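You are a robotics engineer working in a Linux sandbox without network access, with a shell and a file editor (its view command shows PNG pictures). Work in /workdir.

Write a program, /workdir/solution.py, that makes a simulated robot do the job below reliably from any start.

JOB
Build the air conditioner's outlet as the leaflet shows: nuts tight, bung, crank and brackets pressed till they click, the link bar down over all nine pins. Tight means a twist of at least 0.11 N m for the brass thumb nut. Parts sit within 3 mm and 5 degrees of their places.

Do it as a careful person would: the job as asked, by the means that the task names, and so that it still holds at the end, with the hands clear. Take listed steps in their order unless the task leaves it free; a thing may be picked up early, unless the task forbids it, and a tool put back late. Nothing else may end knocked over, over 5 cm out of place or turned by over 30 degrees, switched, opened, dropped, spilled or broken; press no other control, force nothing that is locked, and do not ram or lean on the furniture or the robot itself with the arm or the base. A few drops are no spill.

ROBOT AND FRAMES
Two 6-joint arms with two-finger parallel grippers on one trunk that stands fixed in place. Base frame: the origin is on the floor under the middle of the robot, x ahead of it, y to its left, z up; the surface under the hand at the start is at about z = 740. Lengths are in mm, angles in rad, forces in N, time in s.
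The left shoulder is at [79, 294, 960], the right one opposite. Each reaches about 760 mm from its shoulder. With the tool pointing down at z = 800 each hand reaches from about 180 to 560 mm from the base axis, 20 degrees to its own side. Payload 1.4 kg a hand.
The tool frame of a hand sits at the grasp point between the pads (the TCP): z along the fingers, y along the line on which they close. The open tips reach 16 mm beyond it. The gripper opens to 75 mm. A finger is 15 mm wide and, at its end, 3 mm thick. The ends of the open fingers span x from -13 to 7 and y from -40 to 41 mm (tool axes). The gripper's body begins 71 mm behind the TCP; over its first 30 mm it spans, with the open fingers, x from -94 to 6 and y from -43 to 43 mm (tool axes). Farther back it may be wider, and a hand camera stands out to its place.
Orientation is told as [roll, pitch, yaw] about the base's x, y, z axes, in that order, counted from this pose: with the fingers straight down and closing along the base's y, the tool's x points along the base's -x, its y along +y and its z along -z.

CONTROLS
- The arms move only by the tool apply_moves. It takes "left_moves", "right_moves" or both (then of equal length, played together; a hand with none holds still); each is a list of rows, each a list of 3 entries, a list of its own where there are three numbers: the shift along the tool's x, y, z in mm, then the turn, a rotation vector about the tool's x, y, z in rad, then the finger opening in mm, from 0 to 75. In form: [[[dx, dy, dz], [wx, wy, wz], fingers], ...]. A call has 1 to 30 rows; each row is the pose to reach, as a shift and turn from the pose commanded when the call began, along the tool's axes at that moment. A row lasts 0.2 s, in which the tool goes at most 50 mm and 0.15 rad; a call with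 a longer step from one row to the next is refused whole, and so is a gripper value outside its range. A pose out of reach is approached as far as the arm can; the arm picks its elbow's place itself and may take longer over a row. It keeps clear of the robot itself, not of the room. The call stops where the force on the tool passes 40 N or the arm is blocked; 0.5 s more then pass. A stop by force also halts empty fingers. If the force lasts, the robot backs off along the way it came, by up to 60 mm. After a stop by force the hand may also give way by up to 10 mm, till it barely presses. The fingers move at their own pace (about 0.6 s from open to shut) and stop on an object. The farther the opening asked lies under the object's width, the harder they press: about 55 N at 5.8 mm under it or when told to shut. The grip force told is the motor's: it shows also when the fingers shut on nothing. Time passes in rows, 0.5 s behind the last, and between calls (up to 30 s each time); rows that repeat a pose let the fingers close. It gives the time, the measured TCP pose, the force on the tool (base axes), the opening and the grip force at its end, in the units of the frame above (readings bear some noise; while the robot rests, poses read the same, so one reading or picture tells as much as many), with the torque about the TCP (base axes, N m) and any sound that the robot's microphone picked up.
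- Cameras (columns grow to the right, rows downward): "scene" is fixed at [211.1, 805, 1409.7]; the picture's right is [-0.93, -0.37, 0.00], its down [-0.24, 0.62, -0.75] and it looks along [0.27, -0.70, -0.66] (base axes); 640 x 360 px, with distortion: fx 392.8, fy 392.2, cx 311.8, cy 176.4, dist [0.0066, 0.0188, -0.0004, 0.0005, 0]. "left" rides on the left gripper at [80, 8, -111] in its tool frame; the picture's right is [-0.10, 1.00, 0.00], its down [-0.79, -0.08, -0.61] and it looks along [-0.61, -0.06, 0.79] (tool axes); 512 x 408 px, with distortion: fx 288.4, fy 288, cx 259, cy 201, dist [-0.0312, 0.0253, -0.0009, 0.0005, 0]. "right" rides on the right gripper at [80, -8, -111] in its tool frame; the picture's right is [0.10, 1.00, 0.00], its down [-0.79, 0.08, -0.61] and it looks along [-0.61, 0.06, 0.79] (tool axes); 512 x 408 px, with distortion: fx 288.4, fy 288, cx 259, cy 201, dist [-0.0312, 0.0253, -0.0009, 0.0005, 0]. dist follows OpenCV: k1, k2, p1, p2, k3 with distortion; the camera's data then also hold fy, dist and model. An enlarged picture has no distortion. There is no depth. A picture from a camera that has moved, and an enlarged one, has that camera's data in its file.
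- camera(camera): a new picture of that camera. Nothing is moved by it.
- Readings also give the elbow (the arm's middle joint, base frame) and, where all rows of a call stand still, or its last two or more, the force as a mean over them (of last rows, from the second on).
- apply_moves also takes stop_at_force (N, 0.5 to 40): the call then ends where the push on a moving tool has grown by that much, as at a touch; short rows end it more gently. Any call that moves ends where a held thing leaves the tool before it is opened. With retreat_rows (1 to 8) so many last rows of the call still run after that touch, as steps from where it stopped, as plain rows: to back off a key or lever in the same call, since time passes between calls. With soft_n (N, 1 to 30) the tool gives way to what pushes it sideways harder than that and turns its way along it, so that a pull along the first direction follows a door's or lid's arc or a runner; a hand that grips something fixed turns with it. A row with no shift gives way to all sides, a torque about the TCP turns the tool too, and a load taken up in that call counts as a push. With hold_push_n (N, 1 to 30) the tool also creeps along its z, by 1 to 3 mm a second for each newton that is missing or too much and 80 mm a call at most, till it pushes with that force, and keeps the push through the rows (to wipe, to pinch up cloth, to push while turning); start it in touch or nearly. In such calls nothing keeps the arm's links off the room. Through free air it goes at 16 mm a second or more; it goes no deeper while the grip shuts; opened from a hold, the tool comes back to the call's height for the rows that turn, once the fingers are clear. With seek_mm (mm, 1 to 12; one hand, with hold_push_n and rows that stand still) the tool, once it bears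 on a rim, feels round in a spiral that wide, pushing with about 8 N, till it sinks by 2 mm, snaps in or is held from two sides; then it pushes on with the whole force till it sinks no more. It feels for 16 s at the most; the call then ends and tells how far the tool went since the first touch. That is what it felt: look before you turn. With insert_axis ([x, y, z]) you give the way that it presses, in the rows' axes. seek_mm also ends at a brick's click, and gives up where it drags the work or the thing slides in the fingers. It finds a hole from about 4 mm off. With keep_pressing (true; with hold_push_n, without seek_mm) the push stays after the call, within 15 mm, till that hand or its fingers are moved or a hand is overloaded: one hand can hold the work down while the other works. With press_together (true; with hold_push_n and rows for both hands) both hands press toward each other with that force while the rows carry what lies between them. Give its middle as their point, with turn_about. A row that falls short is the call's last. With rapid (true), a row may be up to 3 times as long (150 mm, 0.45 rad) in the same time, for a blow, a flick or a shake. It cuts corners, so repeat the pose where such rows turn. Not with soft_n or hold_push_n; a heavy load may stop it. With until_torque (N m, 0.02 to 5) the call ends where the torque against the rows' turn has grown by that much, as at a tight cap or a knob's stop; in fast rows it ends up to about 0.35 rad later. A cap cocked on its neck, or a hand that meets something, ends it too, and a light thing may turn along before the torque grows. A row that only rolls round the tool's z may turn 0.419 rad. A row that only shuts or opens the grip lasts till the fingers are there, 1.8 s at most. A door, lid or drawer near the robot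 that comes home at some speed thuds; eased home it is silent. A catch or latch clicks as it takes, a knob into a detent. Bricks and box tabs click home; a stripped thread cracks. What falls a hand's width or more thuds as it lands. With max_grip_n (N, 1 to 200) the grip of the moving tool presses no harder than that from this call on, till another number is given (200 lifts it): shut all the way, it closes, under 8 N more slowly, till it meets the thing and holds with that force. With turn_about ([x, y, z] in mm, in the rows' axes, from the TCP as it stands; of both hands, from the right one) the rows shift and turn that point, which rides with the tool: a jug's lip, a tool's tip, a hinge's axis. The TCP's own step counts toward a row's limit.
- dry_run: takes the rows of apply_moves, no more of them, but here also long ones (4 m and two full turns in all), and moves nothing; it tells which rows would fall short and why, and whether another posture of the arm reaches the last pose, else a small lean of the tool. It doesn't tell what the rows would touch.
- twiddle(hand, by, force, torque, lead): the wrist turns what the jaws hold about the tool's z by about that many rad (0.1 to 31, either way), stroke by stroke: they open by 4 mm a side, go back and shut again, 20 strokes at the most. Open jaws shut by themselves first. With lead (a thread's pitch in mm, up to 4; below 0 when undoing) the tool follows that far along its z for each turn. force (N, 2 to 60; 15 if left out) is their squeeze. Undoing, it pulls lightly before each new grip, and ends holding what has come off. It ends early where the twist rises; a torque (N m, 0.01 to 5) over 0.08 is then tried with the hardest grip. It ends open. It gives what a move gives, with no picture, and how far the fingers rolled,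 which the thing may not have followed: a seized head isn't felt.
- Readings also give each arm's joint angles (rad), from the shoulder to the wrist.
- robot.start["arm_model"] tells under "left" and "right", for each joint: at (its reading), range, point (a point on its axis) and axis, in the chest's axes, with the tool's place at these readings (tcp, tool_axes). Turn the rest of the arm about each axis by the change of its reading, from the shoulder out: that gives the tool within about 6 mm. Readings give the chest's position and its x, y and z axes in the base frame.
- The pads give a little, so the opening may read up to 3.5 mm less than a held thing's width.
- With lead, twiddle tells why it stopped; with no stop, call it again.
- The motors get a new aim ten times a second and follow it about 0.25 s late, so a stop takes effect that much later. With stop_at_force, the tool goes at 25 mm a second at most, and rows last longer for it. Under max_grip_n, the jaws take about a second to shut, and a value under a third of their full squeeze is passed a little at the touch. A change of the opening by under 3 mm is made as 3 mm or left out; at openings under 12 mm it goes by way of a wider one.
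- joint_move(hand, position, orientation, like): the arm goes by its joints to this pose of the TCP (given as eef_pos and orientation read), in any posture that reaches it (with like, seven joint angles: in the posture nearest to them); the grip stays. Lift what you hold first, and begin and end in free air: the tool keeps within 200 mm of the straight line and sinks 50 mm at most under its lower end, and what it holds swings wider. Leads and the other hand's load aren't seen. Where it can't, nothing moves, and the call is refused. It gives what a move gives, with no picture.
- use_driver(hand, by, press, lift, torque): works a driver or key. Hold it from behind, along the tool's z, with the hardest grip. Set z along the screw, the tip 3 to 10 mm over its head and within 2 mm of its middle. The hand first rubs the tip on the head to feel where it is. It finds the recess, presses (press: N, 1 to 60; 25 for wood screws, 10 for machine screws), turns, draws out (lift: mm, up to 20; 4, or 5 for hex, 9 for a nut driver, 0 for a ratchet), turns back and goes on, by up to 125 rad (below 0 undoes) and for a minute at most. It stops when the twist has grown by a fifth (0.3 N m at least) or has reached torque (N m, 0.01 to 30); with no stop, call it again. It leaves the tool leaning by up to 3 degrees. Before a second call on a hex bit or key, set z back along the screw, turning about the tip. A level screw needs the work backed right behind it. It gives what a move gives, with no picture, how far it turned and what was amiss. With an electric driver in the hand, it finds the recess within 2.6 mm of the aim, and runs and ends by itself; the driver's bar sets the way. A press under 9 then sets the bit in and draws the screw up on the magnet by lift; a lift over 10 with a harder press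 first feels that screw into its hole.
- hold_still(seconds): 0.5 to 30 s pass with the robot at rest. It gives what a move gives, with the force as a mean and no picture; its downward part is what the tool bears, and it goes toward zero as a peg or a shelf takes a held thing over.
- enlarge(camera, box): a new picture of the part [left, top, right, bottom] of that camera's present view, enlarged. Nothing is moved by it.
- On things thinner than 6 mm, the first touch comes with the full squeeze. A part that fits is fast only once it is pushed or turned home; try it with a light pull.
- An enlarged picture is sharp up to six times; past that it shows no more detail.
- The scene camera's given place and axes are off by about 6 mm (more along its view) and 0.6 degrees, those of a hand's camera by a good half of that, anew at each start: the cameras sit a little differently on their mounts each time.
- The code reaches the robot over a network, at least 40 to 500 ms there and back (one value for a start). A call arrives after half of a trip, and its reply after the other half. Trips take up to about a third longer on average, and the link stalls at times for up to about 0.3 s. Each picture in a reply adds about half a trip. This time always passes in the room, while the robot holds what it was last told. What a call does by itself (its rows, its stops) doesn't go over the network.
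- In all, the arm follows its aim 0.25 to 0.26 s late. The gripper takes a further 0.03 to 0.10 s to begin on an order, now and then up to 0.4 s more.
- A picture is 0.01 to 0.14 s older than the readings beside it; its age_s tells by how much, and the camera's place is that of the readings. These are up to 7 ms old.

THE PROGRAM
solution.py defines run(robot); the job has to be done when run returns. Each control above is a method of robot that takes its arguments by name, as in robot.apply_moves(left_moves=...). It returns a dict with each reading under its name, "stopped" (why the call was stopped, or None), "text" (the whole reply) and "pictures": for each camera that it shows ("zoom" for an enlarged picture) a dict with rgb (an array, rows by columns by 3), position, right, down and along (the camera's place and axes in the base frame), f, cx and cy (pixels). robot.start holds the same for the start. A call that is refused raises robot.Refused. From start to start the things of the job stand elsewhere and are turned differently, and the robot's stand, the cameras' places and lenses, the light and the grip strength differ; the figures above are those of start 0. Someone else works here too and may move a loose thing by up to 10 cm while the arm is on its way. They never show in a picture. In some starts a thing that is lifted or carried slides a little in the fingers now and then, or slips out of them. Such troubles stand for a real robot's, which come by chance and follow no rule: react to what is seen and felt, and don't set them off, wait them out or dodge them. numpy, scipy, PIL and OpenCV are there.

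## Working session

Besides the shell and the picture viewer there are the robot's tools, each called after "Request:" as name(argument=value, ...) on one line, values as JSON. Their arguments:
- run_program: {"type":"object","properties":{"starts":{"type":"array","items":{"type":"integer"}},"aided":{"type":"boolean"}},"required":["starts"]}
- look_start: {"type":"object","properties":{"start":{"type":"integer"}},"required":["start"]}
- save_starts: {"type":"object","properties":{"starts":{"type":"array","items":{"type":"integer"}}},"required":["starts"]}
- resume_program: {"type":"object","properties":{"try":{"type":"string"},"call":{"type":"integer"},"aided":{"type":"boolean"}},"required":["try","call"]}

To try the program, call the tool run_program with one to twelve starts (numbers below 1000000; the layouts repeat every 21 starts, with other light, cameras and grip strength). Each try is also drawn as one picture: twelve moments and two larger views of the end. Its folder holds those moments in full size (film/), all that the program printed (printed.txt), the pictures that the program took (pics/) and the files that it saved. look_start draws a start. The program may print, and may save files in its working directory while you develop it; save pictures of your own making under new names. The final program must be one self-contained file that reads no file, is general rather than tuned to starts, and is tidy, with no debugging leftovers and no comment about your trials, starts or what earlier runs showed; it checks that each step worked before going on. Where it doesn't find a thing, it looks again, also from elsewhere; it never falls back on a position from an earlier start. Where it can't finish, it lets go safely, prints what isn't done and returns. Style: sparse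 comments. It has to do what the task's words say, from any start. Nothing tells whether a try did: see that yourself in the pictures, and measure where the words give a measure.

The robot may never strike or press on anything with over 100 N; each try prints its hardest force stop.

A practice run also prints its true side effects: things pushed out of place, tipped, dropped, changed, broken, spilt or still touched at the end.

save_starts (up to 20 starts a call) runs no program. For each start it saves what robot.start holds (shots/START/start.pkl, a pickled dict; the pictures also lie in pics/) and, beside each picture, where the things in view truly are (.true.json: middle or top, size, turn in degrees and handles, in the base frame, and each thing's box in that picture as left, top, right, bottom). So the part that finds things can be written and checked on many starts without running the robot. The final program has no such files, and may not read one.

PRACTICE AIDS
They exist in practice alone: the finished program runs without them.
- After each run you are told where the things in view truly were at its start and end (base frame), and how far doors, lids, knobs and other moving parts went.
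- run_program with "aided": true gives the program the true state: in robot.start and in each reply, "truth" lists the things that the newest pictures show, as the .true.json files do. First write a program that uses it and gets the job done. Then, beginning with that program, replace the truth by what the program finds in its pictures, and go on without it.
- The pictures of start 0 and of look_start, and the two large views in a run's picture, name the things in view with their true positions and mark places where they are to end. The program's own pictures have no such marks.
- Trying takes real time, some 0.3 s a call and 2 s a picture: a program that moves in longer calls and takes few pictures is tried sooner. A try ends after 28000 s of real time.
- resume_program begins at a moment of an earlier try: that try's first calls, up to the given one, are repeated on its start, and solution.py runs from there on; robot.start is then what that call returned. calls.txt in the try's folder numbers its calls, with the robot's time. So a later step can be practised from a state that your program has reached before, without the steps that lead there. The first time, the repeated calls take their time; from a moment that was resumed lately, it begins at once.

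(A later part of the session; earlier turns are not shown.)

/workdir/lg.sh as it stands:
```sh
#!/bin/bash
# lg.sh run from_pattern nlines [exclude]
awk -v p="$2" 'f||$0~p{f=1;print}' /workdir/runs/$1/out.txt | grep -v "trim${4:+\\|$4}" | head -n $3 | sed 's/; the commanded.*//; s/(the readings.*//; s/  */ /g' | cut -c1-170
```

View /workdir/v/a.jpg

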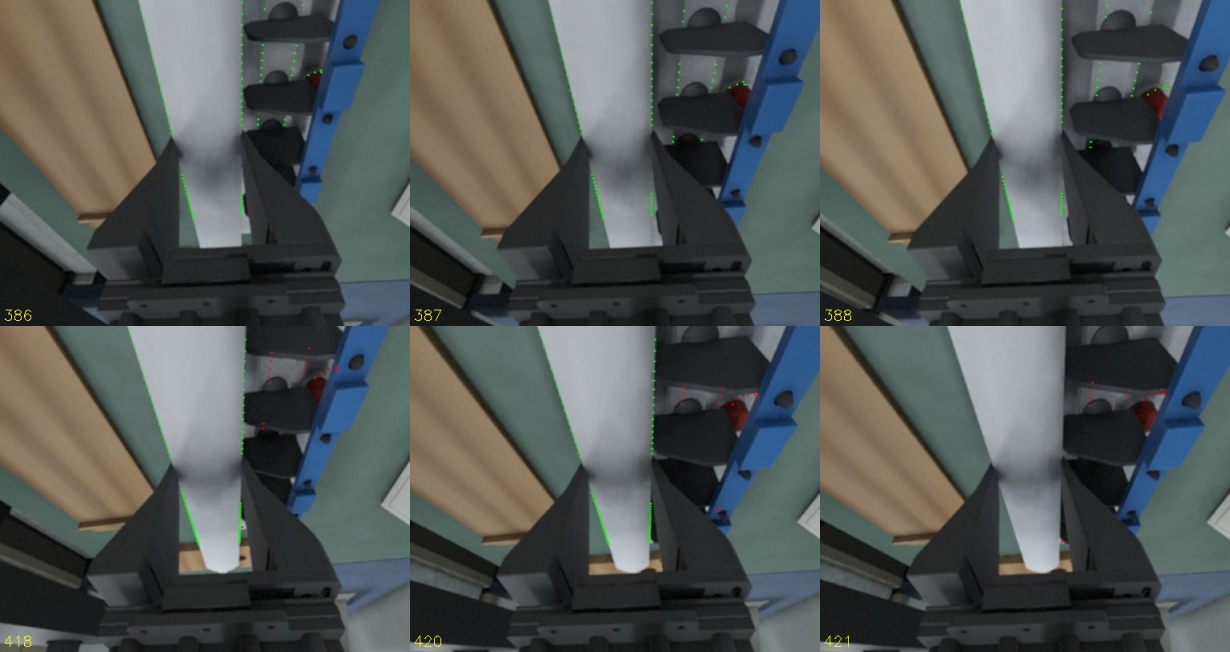

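```bash
cd /workdir; ./lg.sh 023_start16 'FIT bung' 62 'misfit\|see base' | awk '{$2="";print}' | cut -c1-140; echo; ./lg.sh 023_start12 'FIT motor' 30 'not done\|see base'; grep 'thing motor' runs/023_start12/out.txt; echo;  ./lg.sh 023_start13 'FIT bung' 9 'not done\|see base'; ./lg.sh 023_start13 'FIT motor' 5 'not done\|see base'
```

```text
80  FIT bung [-20. 42. 5.6] cpu27
115  v27 see parts block 0.90/153 s6 [-2.7 0.3 2.1 -0.1 0.1 -0. ]
115  v28 see bung 0.99/78 s1 [-0. 0. 1.5 -0.2 -0.1 -0.1]
115  examine bung True [ 442.3 -170.4 740.1] y-0 t0 w1.55
115  carry bung left w17.0 cost5.2 from [ 439.1 -167.3 767.2] y135 t30 to [552.7 89.3 772.6] y165 t30 base
118  v29 see bung 0.99/60 s0 [-0.4 0.1 0.1 -0.3 -0.2 -0.1]
120  v30 see bung 1.00/64 s1 [-0.3 -0.1 0.6 -0.1 -0.1 -0.1]
123  v31 see bung 0.97/92 s2 [-0.2 -0.3 0.6 -0. 0.1 -0.2]
134  v32 held bung 0.79/66 s2 [ 1. 0.2 -0.3 -0.5 0.5 0.5]
134  picked inhand [ 1.4 0.1 -0.6 0. 0.4 0.3]
134  place w 15.0 49.8
139  v34 held bung 0.80/35 s0 [-0.1 -0. 0.1 -0.1 0. 0.1]
139  at [ 1.4 0.1 33.3] [ 0.2 0. -0.1] F [ 1. -0.5 -1. ]
142  v35 held bung 1.00/44 s1 [ 0.3 -0.1 -0.6 0.1 -0.2 0.1]
142  at [ 0.5 -0.1 10.3] [ 0. -0.1 -0.2] F [-3.7 1.6 0.2]
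145  v36 held bung 0.99/46 s0 [ 0.2 -0.1 -0.4 0.1 -0.1 0. ]
145  at [ 1.2 -0.2 5.9] [-0.1 -0.5 -0.2] F [-2.5 -0.1 3.9]
148  ! l F [1.2 0.1 8.6] M [0.02, 0.07, 0.0] z777.5 w 15.6
148  ! l F [ 1. 0.2 13.8] M [-0.02, 0.06, -0.02] z776.7 w 15.6
149  ! l F [ 0.5 0.7 16.5] M [0.08, -0.02, 0.01] z775.4 w 15.6
150  ! l F [ 0.2 -0.2 18.6] M [0.07, -0.07, -0.03] z774.5 w 15.6
151  ! l F [-2.9 0.3 21.7] M [-0.04, -0.13, 0.0] z773.4 w 15.6
152  ! l F [ 0.9 -0.2 22.6] M [0.0, -0.14, -0.01] z771.7 w 15.6
152  ! l F [ 2. -1.7 24.5] M [0.03, -0.17, 0.03] z770.2 w 15.6
153  ! l F [ 2. -1.1 24.8] M [0.09, -0.2, 0.1] z766.0 w 15.6
154  ! l F [-3.9 1.2 31.9] M [-0.1, -0.43, 0.08] z763.7 w 15.6
155  ! l F [-5.2 2.1 36.3] M [-0.15, -0.46, -0.01] z762.6 w 15.6
156  ! l F [ 4.5 -1.9 39.6] M [0.02, -0.34, 0.05] z762.3 w 15.6
157  ! l F [ 1.6 -1.1 13.1] M [0.09, -0.09, 0.0] z777.4 w 15.6
158  ! l F [0.1 0. 5.9] M [0.03, -0.16, -0.02] z778.6 w 15.6
158  ! l F [-1.5 0.4 8. ] M [-0.01, -0.15, -0.02] z778.0 w 15.6
159  ! l F [ 3. -2.1 14. ] M [0.07, -0.21, 0.01] z776.9 w 15.6
160  ! l F [ 1.3 -1.2 15.3] M [0.1, -0.19, -0.01] z776.2 w 15.6
161  ! l F [ 0.6 -0.6 17.7] M [0.03, -0.33, -0.05] z775.0 w 15.6
162  ! l F [ 1.8 -1.6 21.2] M [-0.01, -0.28, 0.0] z772.9 w 15.6
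162  ! l F [ 2.1 -0.9 23.1] M [0.0, -0.34, -0.02] z771.8 w 15.6
163  ! l F [ 0.4 -1.1 24.1] M [-0.1, -0.49, -0.03] z768.4 w 15.6
164  ! l F [ 3.1 -2.1 29.4] M [-0.06, -0.46, -0.02] z765.7 w 15.6
165  ! l F [ 3.3 -2.8 34.2] M [-0.04, -0.58, -0.02] z764.6 w 15.5
165  ! l F [ 2.6 -2.4 37.2] M [-0.08, -0.71, -0.01] z763.6 w 15.5
166  ! l F [ 2.7 -1.3 36.5] M [-0.07, -0.71, -0.02] z759.8 w 15.3
167  ! l F [-2.7 1.4 8.8] M [-0.09, -0.06, -0.04] z773.9 w 15.3 stopped in row 1 (left hand): the force on the tool passed its limit at 42 N
174  v38 held bung 0.65/43 s3 [ -3.2 -0.1 -1.7 0.3 -10.4 -0.3]
174  at [-8.5 3.2 5.3] [-1.9 -7.2 0.2] F [1.5 0.1 1.3]
177  v39 held bung 0.93/40 s1 [-1.5 0. 0.6 -0.1 -7.8 -0. ]
177  at [-8.5 3.6 5.9] [-0.9 -5.4 0. ] F [-1.1 0.3 -0.2]
180  v40 held bung 0.93/37 s0 [-0.3 0. 0.2 -0.1 -0.5 -0. ]
180  at [3.5 1.8 9.4] [-0. -0.8 -0.2] F [-4.7 0.9 -0.4]
186  v41 held bung 0.96/37 s0 [ 0. 0. -0.1 -0.1 -0.1 -0. ]
186  at [0.2 0.7 6. ] [ 0.3 0.1 -0.2] F [ 3.5 -2.3 5.3]
189  ! l F [-7.6 3.1 7.3] M [0.04, -0.11, -0.05] z775.5 w 15.3
190  ! l F [-8. 3.4 9.5] M [0.03, -0.1, 0.07] z775.0 w 15.3
191  ! l F [-5.8 2.6 13.2] M [0.04, -0.14, 0.06] z774.1 w 15.3
191  ! l F [ 3.4 -1.3 17.7] M [0.08, -0.05, 0.01] z773.6 w 15.3
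192  ! l F [ 1.2 -1.7 20.5] M [0.02, -0.07, -0.02] z772.8 w 15.3
193  ! l F [-2. 0.1 24.2] M [-0.09, -0.12, -0.03] z771.1 w 15.3
194  ! l F [ 1.9 -2.5 26.7] M [0.01, -0.12, -0.04] z770.2 w 15.3
194  ! l F [ 2.5 -0.8 27.2] M [-0.02, -0.12, -0.03] z768.7 w 15.3
195  ! l F [-1. 0.4 27.7] M [-0.06, -0.22, -0.01] z765.3 w 15.3
196  ! l F [ 2.1 -0.2 33.9] M [-0.07, -0.21, -0.01] z763.8 w 15.3
197  ! l F [ 2.3 -1.9 37.7] M [-0.01, -0.24, 0.01] z763.1 w 15.3
198  ! l F [ 2.6 -1. 14.6] M [0.02, -0.06, -0.01] z774.0 w 15.3 stopped in row 1 (left hand): the force on the tool passed its limit at 42 N

 186 c88 FIT motor [158. 13. 3.9] cpu33
 196 c92 v40 see motor 0.66/162 s1 [ 1.3 -2.1 -1.1 -0.7 2.1 0.9] BAD
 196 c92 examine motor False [ 690. -248.4 739.3] y-80 t0 w1.21
 202 c94 forget vane [696.2 427.2 740.4] y156 t0
 202 c95 v42 see motor 0.71/143 s2 [ 0.5 -0.3 -0.9 -1.1 2.4 0.9] BAD
 202 c95 examine motor False [ 690. -248.4 739.3] y-80 t0 w1.21
 202 c95 forget motor [ 690. -248.4 739.3] y-80 t0
 202 c95 PRINT again: the motor is not where it seemed to be
 294 c138 thing base [541.5 124.5 739.8] y-89 t0 w0.94
 294 c138 thing louvre [399. 104.4 761.3] y86 t1 w0.93
 294 c138 thing link bar [325.5 106.3 759.1] y-94 t2 w0.90
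 294 c138 thing vane block [401.7 395.3 740.1] y-0 t0 w0.86
 294 c138 thing parts block [ 401. -192.8 740.1] y-0 t0 w0.91
 294 c138 thing rack [372.1 103.6 740. ] y-94 t0 w0.93
 294 c138 thing leaflet [632. 123. 746.] y-91 t1 w0.92
 294 c138 thing vane [285.9 518.6 740.2] y-112 t0 w1.47
 294 c138 thing vane [455.5 482.1 740.1] y49 t0 w1.42
 294 c138 thing vane [244.2 287.4 740.2] y-27 t1 w1.42
 294 c138 thing vane [234.2 144.8 739.9] y-154 t0 w1.41
 294 c138 thing vane [603.8 381.2 739.9] y169 t0 w1.36
 294 c138 thing vane [361.1 418.5 745.2] y-89 t0 w1.35
 294 c138 thing vane [645.1 454.4 740.2] y-16 t0 w1.30
 294 c138 thing bracket [ 269.2 -283.9 746.1] y122 t90 w1.54
 294 c138 thing bracket [ 244.2 -117.2 745.8] y-57 t90 w1.34
 294 c138 thing nut [ 354.1 -304.5 739.8] y0 t0 w1.44
 294 c138 thing nut [ 552. -144. 739.9] y-0 t0 w1.42
 294 c138 thing crank [ 487.8 -249.3 746.3] y133 t90 w1.35
 294 c138 thing bung [583.4 145.4 745.9] y-44 t0 w1.53
 294 c138 thing vane [698.2 430.3 740.1] y156 t0 w1.39
 294 c138 thing motor [570.5 -87.9 743.9] y-12 t0 w1.02
 102 c51   thing motor [ 690.  -248.4  739.3] y100 t0 w1.21
 294 c138   thing motor [570.5 -87.9 743.9] y-12 t0 w1.02

 99 c51 FIT bung [-20. 42. 5.6] cpu35
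 134 c54 v28 see bung 0.99/78 s1 [-0.1 -0. 1.6 0. -0.4 -0.1] 
 134 c54 examine bung True [ 641.7 -248.9 740.1] y-0 t0 w1.53
 134 c54 carry bung right w17.0 cost5.4 from [ 637.3 -248.9 767.2] y180 t30 to [543.4 -3.2 772.4] y-165 t30 base
 137 c56 v29 see bung 0.12/68 s6 [-2.2 1.1 -1.5 0. -0.1 0. ] BAD
 137 c56 PRINT again: the bung does not lie as it did
 140 c59 v31 see bung 0.98/81 s1 [ 0.7 0. -1. 0.1 -0.1 -0.1] 
 140 c59 examine bung True [ 640. -247.6 739.9] y-0 t0 w1.54
 140 c59 carry bung right w17.0 cost5.9 from [ 633.3 -247.6 766.1] y180 t40 to [541.8 -5.4 771.4] y-150 t40 base
 186 c92 FIT motor [158. 13. 3.9] cpu38
 194 c96 v43 see motor 0.79/141 s2 [ 4.6 -2.2 1.5 1.1 1.9 -0.3] 
 194 c96 examine motor True [ 723.7 -308.9 740.1] y60 t2 w1.22
 194 c96 PRINT again: no grip reaches the motor and its place
 199 c99 v45 see motor 0.79/145 s0 [0.1 1. 0.2 0.2 0.4 0.4] 
```

```bash
cd /workdir && ls && wc -l src/*.py && cat src/kin.py src/arm.py
```

```text
build.sh
cal.py
cal1.pkl
cal2.py
cal3.py
cal4.py
cover.py
dev.py
finger.pkl
lastpics.py
lg.sh
m_base.py
m_base2.py
m_finger.py
m_finger2.py
m_more.py
m_more2.py
m_more3.py
m_parts.py
mk.sh
mock.py
mont.py
obs.pkl
off.py
pics
refit.py
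runs
shots
solution.py
src
src_021
src_022
src_023
start0
t_a4.py
t_belief.py
t_col.py
t_plan.py
t_prior.py
t_prior2.py
t_prior3.py
t_scene.py
t_why.py
truth.py
v
   169 src/arm.py
   223 src/belief.py
    79 src/dbg.py
    59 src/e1.py
   498 src/job.py
   167 src/kin.py
   179 src/parts.py
   403 src/plan.py
   386 src/scene.py
   316 src/see.py
    29 src/x0.py
    24 src/x1.py
    18 src/x10.py
    53 src/x11.py
    17 src/x2.py
    37 src/x3.py
    17 src/x4.py
    24 src/x5.py
    15 src/x6.py
    24 src/x7.py
    22 src/x8.py
    41 src/x9.py
    46 src/xl.py
    73 src/xs.py
  2919 total
import collections
import contextlib
import copy
import math
import numpy as np
import cv2
from scipy.spatial.transform import Rotation

DEG = math.pi / 180
TABLE = 740.0
MM_DEG = np.array([1, 1, 1, DEG, DEG, DEG])
UP = np.array([0.0, 0.0, 1.0])
SIDE = {'left': 1.0, 'right': -1.0}


# ---------------------------------------------------------------- poses

def vec(*a):
    return np.array(a, float)


def unit(v):
    return v / max(np.linalg.norm(v), 1e-12)


def wrap(a, period=2 * math.pi):
    return (a + period / 2) % period - period / 2


def pose(p=(0, 0, 0), R=None):
    T = np.eye(4)
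    T[:3, 3] = p
    if R is not None:
        T[:3, :3] = R
    return T


def shift(x=0.0, y=0.0, z=0.0):
    return pose((x, y, z))


def rot_x(a):
    c, s = math.cos(a), math.sin(a)
    return np.array([[1, 0, 0, 0], [0, c, -s, 0], [0, s, c, 0], [0, 0, 0, 1.0]])


def rot_y(a):
    c, s = math.cos(a), math.sin(a)
    return np.array([[c, 0, s, 0], [0, 1, 0, 0], [-s, 0, c, 0], [0, 0, 0, 1.0]])


def rot_z(a):
    c, s = math.cos(a), math.sin(a)
    return np.array([[c, -s, 0, 0], [s, c, 0, 0], [0, 0, 1, 0], [0, 0, 0, 1.0]])


def inv(T):
    return pose(-T[:3, :3].T @ T[:3, 3], T[:3, :3].T)


def apply(T, pts):
    return np.asarray(pts, float) @ T[:3, :3].T + T[:3, 3]


def exp(x):
    return pose(x[:3], cv2.Rodrigues(np.array(x[3:6], float))[0])


def log(T):
    return np.concatenate([T[:3, 3], Rotation.from_matrix(T[:3, :3]).as_rotvec()])


def gap(A, B):
    d = log(inv(A) @ B)
    return np.linalg.norm(d[:3]), np.linalg.norm(d[3:])


def heading(T):
    return math.atan2(T[1, 0], T[0, 0])


def raised(T, dz):
    return shift(z=dz) @ T


def tilt(T):
    return math.acos(min(abs(T[2, 2]), 1))


DOWN = rot_y(math.pi)


def aimed(p, yaw=0.0, pitch=0.0, roll=0.0):
    """A tool pose, in degrees from pointing straight down; pitch lowers the camera's side."""
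    return pose(p) @ rot_z(yaw * DEG) @ rot_y(-pitch * DEG) @ rot_x(roll * DEG) @ DOWN


# ---------------------------------------------------------------- kinematics

Q_LOW = vec(-2.58, -1.536, 0.24, -1.536, -1.536, -2.059)
Q_HIGH = vec(2.58, 2.059, 3.054, 1.536, 1.536, 2.059)
UPPER, FORE, BEND = 264.0, math.hypot(245, 60), math.atan2(60, 245)
LEAST_BEND = 0.2


def root(hand):
    return vec(60, 300 * SIDE[hand], 960)


def shoulder_distance(hand, p):
    return np.linalg.norm((p - root(hand))[:2])


def nearest_hand(p):
    return 'left' if p[1] > 0 else 'right'


def frames(hand, q):
    a = pose(root(hand)) @ rot_z(q[0])
    b = a @ shift(x=20) @ rot_y(q[1])
    c = b @ shift(z=UPPER) @ rot_y(q[2])
    d = c @ shift(-60, 0, 245) @ rot_y(q[3])
    e = d @ shift(z=74) @ rot_x(q[4])
    f = e @ rot_z(q[5])
    return a, b, c, d, e, f, f @ shift(44, 0, 166.3)


def forward(hand, q):
    return frames(hand, q)[-1]


def joints(hand, T):
    """Joint angles that give the tool pose or poses T; where it is too far, the nearly stretched arm."""
    w = T[..., :3, 3] - 166.3 * T[..., :3, 2] - 44 * T[..., :3, 0] - root(hand)
    q1 = np.arctan2(w[..., 1], w[..., 0])
    c, s = np.cos(q1)[..., None], np.sin(q1)[..., None]
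    ahead, aside, up = c * T[..., 0, :3] + s * T[..., 1, :3], c * T[..., 1, :3] - s * T[..., 0, :3], T[..., 2, :3]
    pitch = np.arctan2(ahead[..., 2], up[..., 2]) % (2 * math.pi)
    r = np.hypot(w[..., 0], w[..., 1]) - 20 - 74 * np.sin(pitch)
    z = w[..., 2] - 74 * np.cos(pitch)
    e = np.arccos(np.clip((r * r + z * z - UPPER ** 2 - FORE ** 2) / (2 * UPPER * FORE), -1, math.cos(LEAST_BEND)))
    q2 = np.arctan2(r, z) - np.arctan2(FORE * np.sin(e), UPPER + FORE * np.cos(e))
    return np.stack([q1, q2, e + BEND, pitch - q2 - e - BEND, -np.arcsin(np.clip(aside[..., 2], -1, 1)),
                     np.arctan2(aside[..., 0], aside[..., 1])], -1)


def slack(q):
    """How far (rad) a posture is from the nearest joint limit or the stretched arm."""
    room = np.minimum(q - Q_LOW, Q_HIGH - q)
    room[..., 2] = 0.5 * (room[..., 2] - LEAST_BEND)
    return room.min(-1)


def read_joints(hand, reply):
    a = reply[hand + '_joint angles']
    s = -SIDE[hand]
    return vec(s * a[0], a[1], a[3], a[4], s * (a[5] - math.pi / 2), s * a[6])


def read_pose(hand, reply):
    R = Rotation.from_euler('xyz', reply[hand + '_orientation']).as_matrix()
    return pose(reply[hand + '_eef_pos'], R) @ DOWN


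def camera_pose(picture):
    axes = np.array([picture['right'], picture['down'], picture['along']]).T
    return pose(picture['position'], Rotation.from_matrix(axes).as_matrix())


# ---------------------------------------------------------------- one arm

STIFFNESS = vec(300, 420, 380, 14, 13, 10.2)
SCATTER = np.diag((vec(0.6, 0.6, 0.9, 0.25, 0.25, 0.25) * MM_DEG) ** 2)
PLAY, NEAR_ENOUGH = 0.0025, 0.0007


class Arm:
    """Moves one hand to true poses and takes its pictures.

    The first joint has play: read and sent tell where its link stands, and its motor is led by that much."""

    def __init__(self, robot, hand, belief):
        self.robot, self.hand, self.belief = robot, hand, belief
        self.clicked = self.dropped = False
        self.link = read_joints(hand, robot.start)[0]
        self.note(robot.start)
        self.sent, self.lead, self.doubt = self.read, self.ahead, 2 * SCATTER
        self.opening = 75.0
        self.held = None

    def note(self, reply):
        self.reply = reply
        self.clicked |= 'snap' in reply['text']
        self.dropped |= 'left the tool' in reply['text']
        read, self.q = read_pose(self.hand, reply), read_joints(self.hand, reply)
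        motor = joints(self.hand, read)[0]
        self.q[0] = self.link = np.clip(self.link, motor - PLAY, motor + PLAY)
        self.ahead = motor - self.link
        self.read = self.spun(read, -self.ahead)
        self.width = reply[self.hand + '_opening']
        self.force = vec(*reply[self.hand + '_force'])

    def spun(self, T, angle):
        return about(root(self.hand), vec(0, 0, 0, 0, 0, angle)) @ T

    def pose(self):
        return self.read @ self.belief.error(self.hand, self.q)

    def aim(self, T):
        """The pose to command so that the hand truly comes to T."""
        q = self.q
        for _ in range(4):
            R = T @ inv(self.belief.error(self.hand, q))
            q = joints(self.hand, R)
        return R

    def play(self, poses, opening=None, **how):
        """Commands these poses, a row each; says whether the hand got through them."""
        if opening is not None:
            self.opening = float(min(max(opening, 0), 75))
        for chunk in (poses[i:i + 30] for i in range(0, len(poses), 30)):
            origin, steps, link = self.spun(self.sent, self.lead), [], self.link
            self.lead = 0.0
            for T, turn in zip(chunk, joints(self.hand, np.array(chunk))[:, 0]):
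                if abs(turn - link) > NEAR_ENOUGH:
                    if (turn - link) * self.lead < 0:
                        self.link = link
                    self.lead, link = math.copysign(PLAY, turn - link), turn
                steps.append(log(inv(origin) @ self.spun(T, self.lead)))
            for a, b in zip(steps, steps[1:]):
                turn = np.linalg.norm(b[3:])
                if turn > 2 and a[3:] @ b[3:] < 0:
                    b[3:] *= 1 - 2 * math.pi / turn
            rows = [[s[:3].tolist(), s[3:].tolist(), self.opening] for s in steps]
            self.note(self.robot.apply_moves(**{self.hand + '_moves': rows}, **how))
            if self.reply['stopped'] or 'out of reach' in self.reply['text']:
                self.sent, self.lead, self.doubt = self.read, self.ahead, 4 * SCATTER
                return not self.reply['stopped'] and gap(self.read, chunk[-1])[0] < 3
            J = carried(np.eye(3), self.sent[:3, 3], chunk[-1][:3, 3])
            self.sent, self.doubt = chunk[-1], J @ self.doubt @ J.T + 0.02 * SCATTER
        return True

    def trim(self):
        """Rows count from the last command, which isn't told; a hand at rest in free air shows it."""
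        read = self.spun(self.read, self.ahead - self.lead)
        miss = np.concatenate([(read - self.sent)[:3, 3], log(read @ inv(self.sent))[3:]])
        if miss @ np.linalg.solve(self.doubt + SCATTER, miss) > 50:
            self.doubt = self.doubt + np.outer(miss, miss)
        gain = self.doubt @ np.linalg.inv(self.doubt + SCATTER)
        self.sent = about(self.sent[:3, 3], gain @ miss) @ self.sent
        self.doubt = self.doubt - gain @ self.doubt

    def stir(self, T, rows):
        """Rows that barely move: the motors close in on their aim only while it changes."""
        return [raised(T, 0.1 * (i % 2)) for i in range(rows, 0, -1)][1:] + [T] if rows else []

    def line(self, T, step=25.0, stir=0, opening=None, **how):
        A, B = self.sent, self.aim(T)
        d = log(inv(A) @ B)
        n = int(max(np.linalg.norm(d[:3]) / step, np.linalg.norm(d[3:]) / min(0.13, step / 150))) + 1
        return self.play([A @ exp(d * (i + 1) / n) for i in range(n)] + self.stir(B, stir), opening, **how)

    def swing(self, qs, stir=0, opening=None):
        """Goes by the joints through the postures qs."""
        poses, qa = [], joints(self.hand, self.sent)
        for qb in qs:
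            far, turn = np.max([gap(forward(self.hand, qa + (qb - qa) * t), forward(self.hand, qa + (qb - qa) * (t + 0.1)))
                                for t in np.arange(10) / 10], 0)
            n = int(max(far / 4.0, turn / 0.0135)) + 1
            poses += [forward(self.hand, qa + (qb - qa) * (i + 1) / n) for i in range(n)]
            qa = qb
        return not poses or self.play(poses + self.stir(poses[-1], stir), opening)

    def fingers(self, opening, rows=1, **how):
        return self.play([self.sent] * rows, opening, **how)

    def leverage(self, q, point):
        """The joints' torques for a push of one newton straight down at the point."""
        _, points, axes = joint_lines(self.hand, q)
        return -np.cross(axes, point - points)[:, 2] / 1000

    def press(self, point, most, travel):
        """Pushes straight down at the point, ever harder, till a snap is heard. Joints and links give
        way aslant, so each joint is led on by as much as it will yield."""
        rest, flex = self.sent, self.belief.flex(self.hand)
        torque = self.leverage(joints(self.hand, rest), point)
        local = apply(inv(self.pose()), point)
        drive, sunk, push = 0.0, 0.0, max(self.force[2], 0)

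        def lean(wanted):
            nonlocal drive, push
            drive += 0.6 * (wanted - push)
            ok = self.swing([joints(self.hand, raised(rest, -sunk)) + torque * (drive / STIFFNESS + wanted * flex)])
            push = max(self.force[2], 0)
            return ok

        for _ in range(30):
            if self.clicked or push > most or not lean(push + 6):
                break
            true = forward(self.hand, joints(self.hand, self.read) - torque * push * flex)
            sunk = np.clip(apply(rest, local)[2] - apply(true, local)[2], 0, travel)
        if not self.reply['stopped']:
            for _ in range(6):
                if push > 3.5:
                    lean(max(push - 15, 0) * 0.8)
        return self.clicked

    def sees(self, p):
        local = apply(inv(self.pose() @ self.belief.mount(self.hand)), p)
        return 60 < local[2] < 260 and (np.abs(local[:2]) < vec(0.65, 0.5) * local[2]).all()

    def look(self, points=None, most=5.0):
        """A picture; with points, one enlarged as far as they all stay in it."""
        zoom = 1.0
        if points is not None:
            local = apply(inv(self.pose() @ self.belief.mount(self.hand)), points)
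            uv = np.clip(local[:, :2] / np.maximum(local[:, 2:], 20) * self.lens[0] + self.lens[1], 0, self.lens[2])
            zoom = min(most, (self.lens[2] / (np.ptp(uv, axis=0) + 1)).min())
        if zoom < 1.25:
            picture = self.robot.camera(camera=self.hand)['pictures'][self.hand]
        else:
            half = self.lens[2] / 2 / zoom
            middle = np.clip((uv.min(0) + uv.max(0)) / 2, half, self.lens[2] - half)
            box = np.concatenate([middle - half, middle + half]).tolist()
            picture = self.robot.enlarge(camera=self.hand, box=box)['pictures']['zoom']
        view = View(picture, self.belief.mount(self.hand))
        view.hand, view.q, view.read, view.opening, view.load = self.hand, self.q, self.read, self.width, self.held
        view.blocked = silhouette(gripper_solids(self.width), view, np.eye(4), 2 + zoom)
        self.belief.move_to(self.hand, self.q)
        view.T = self.belief.camera(view)
        return view

    @property
    def lens(self):
        picture = self.robot.start['pictures'][self.hand]
        return picture['f'], vec(picture['cx'], picture['cy']), vec(*picture['rgb'].shape[1::-1])
```

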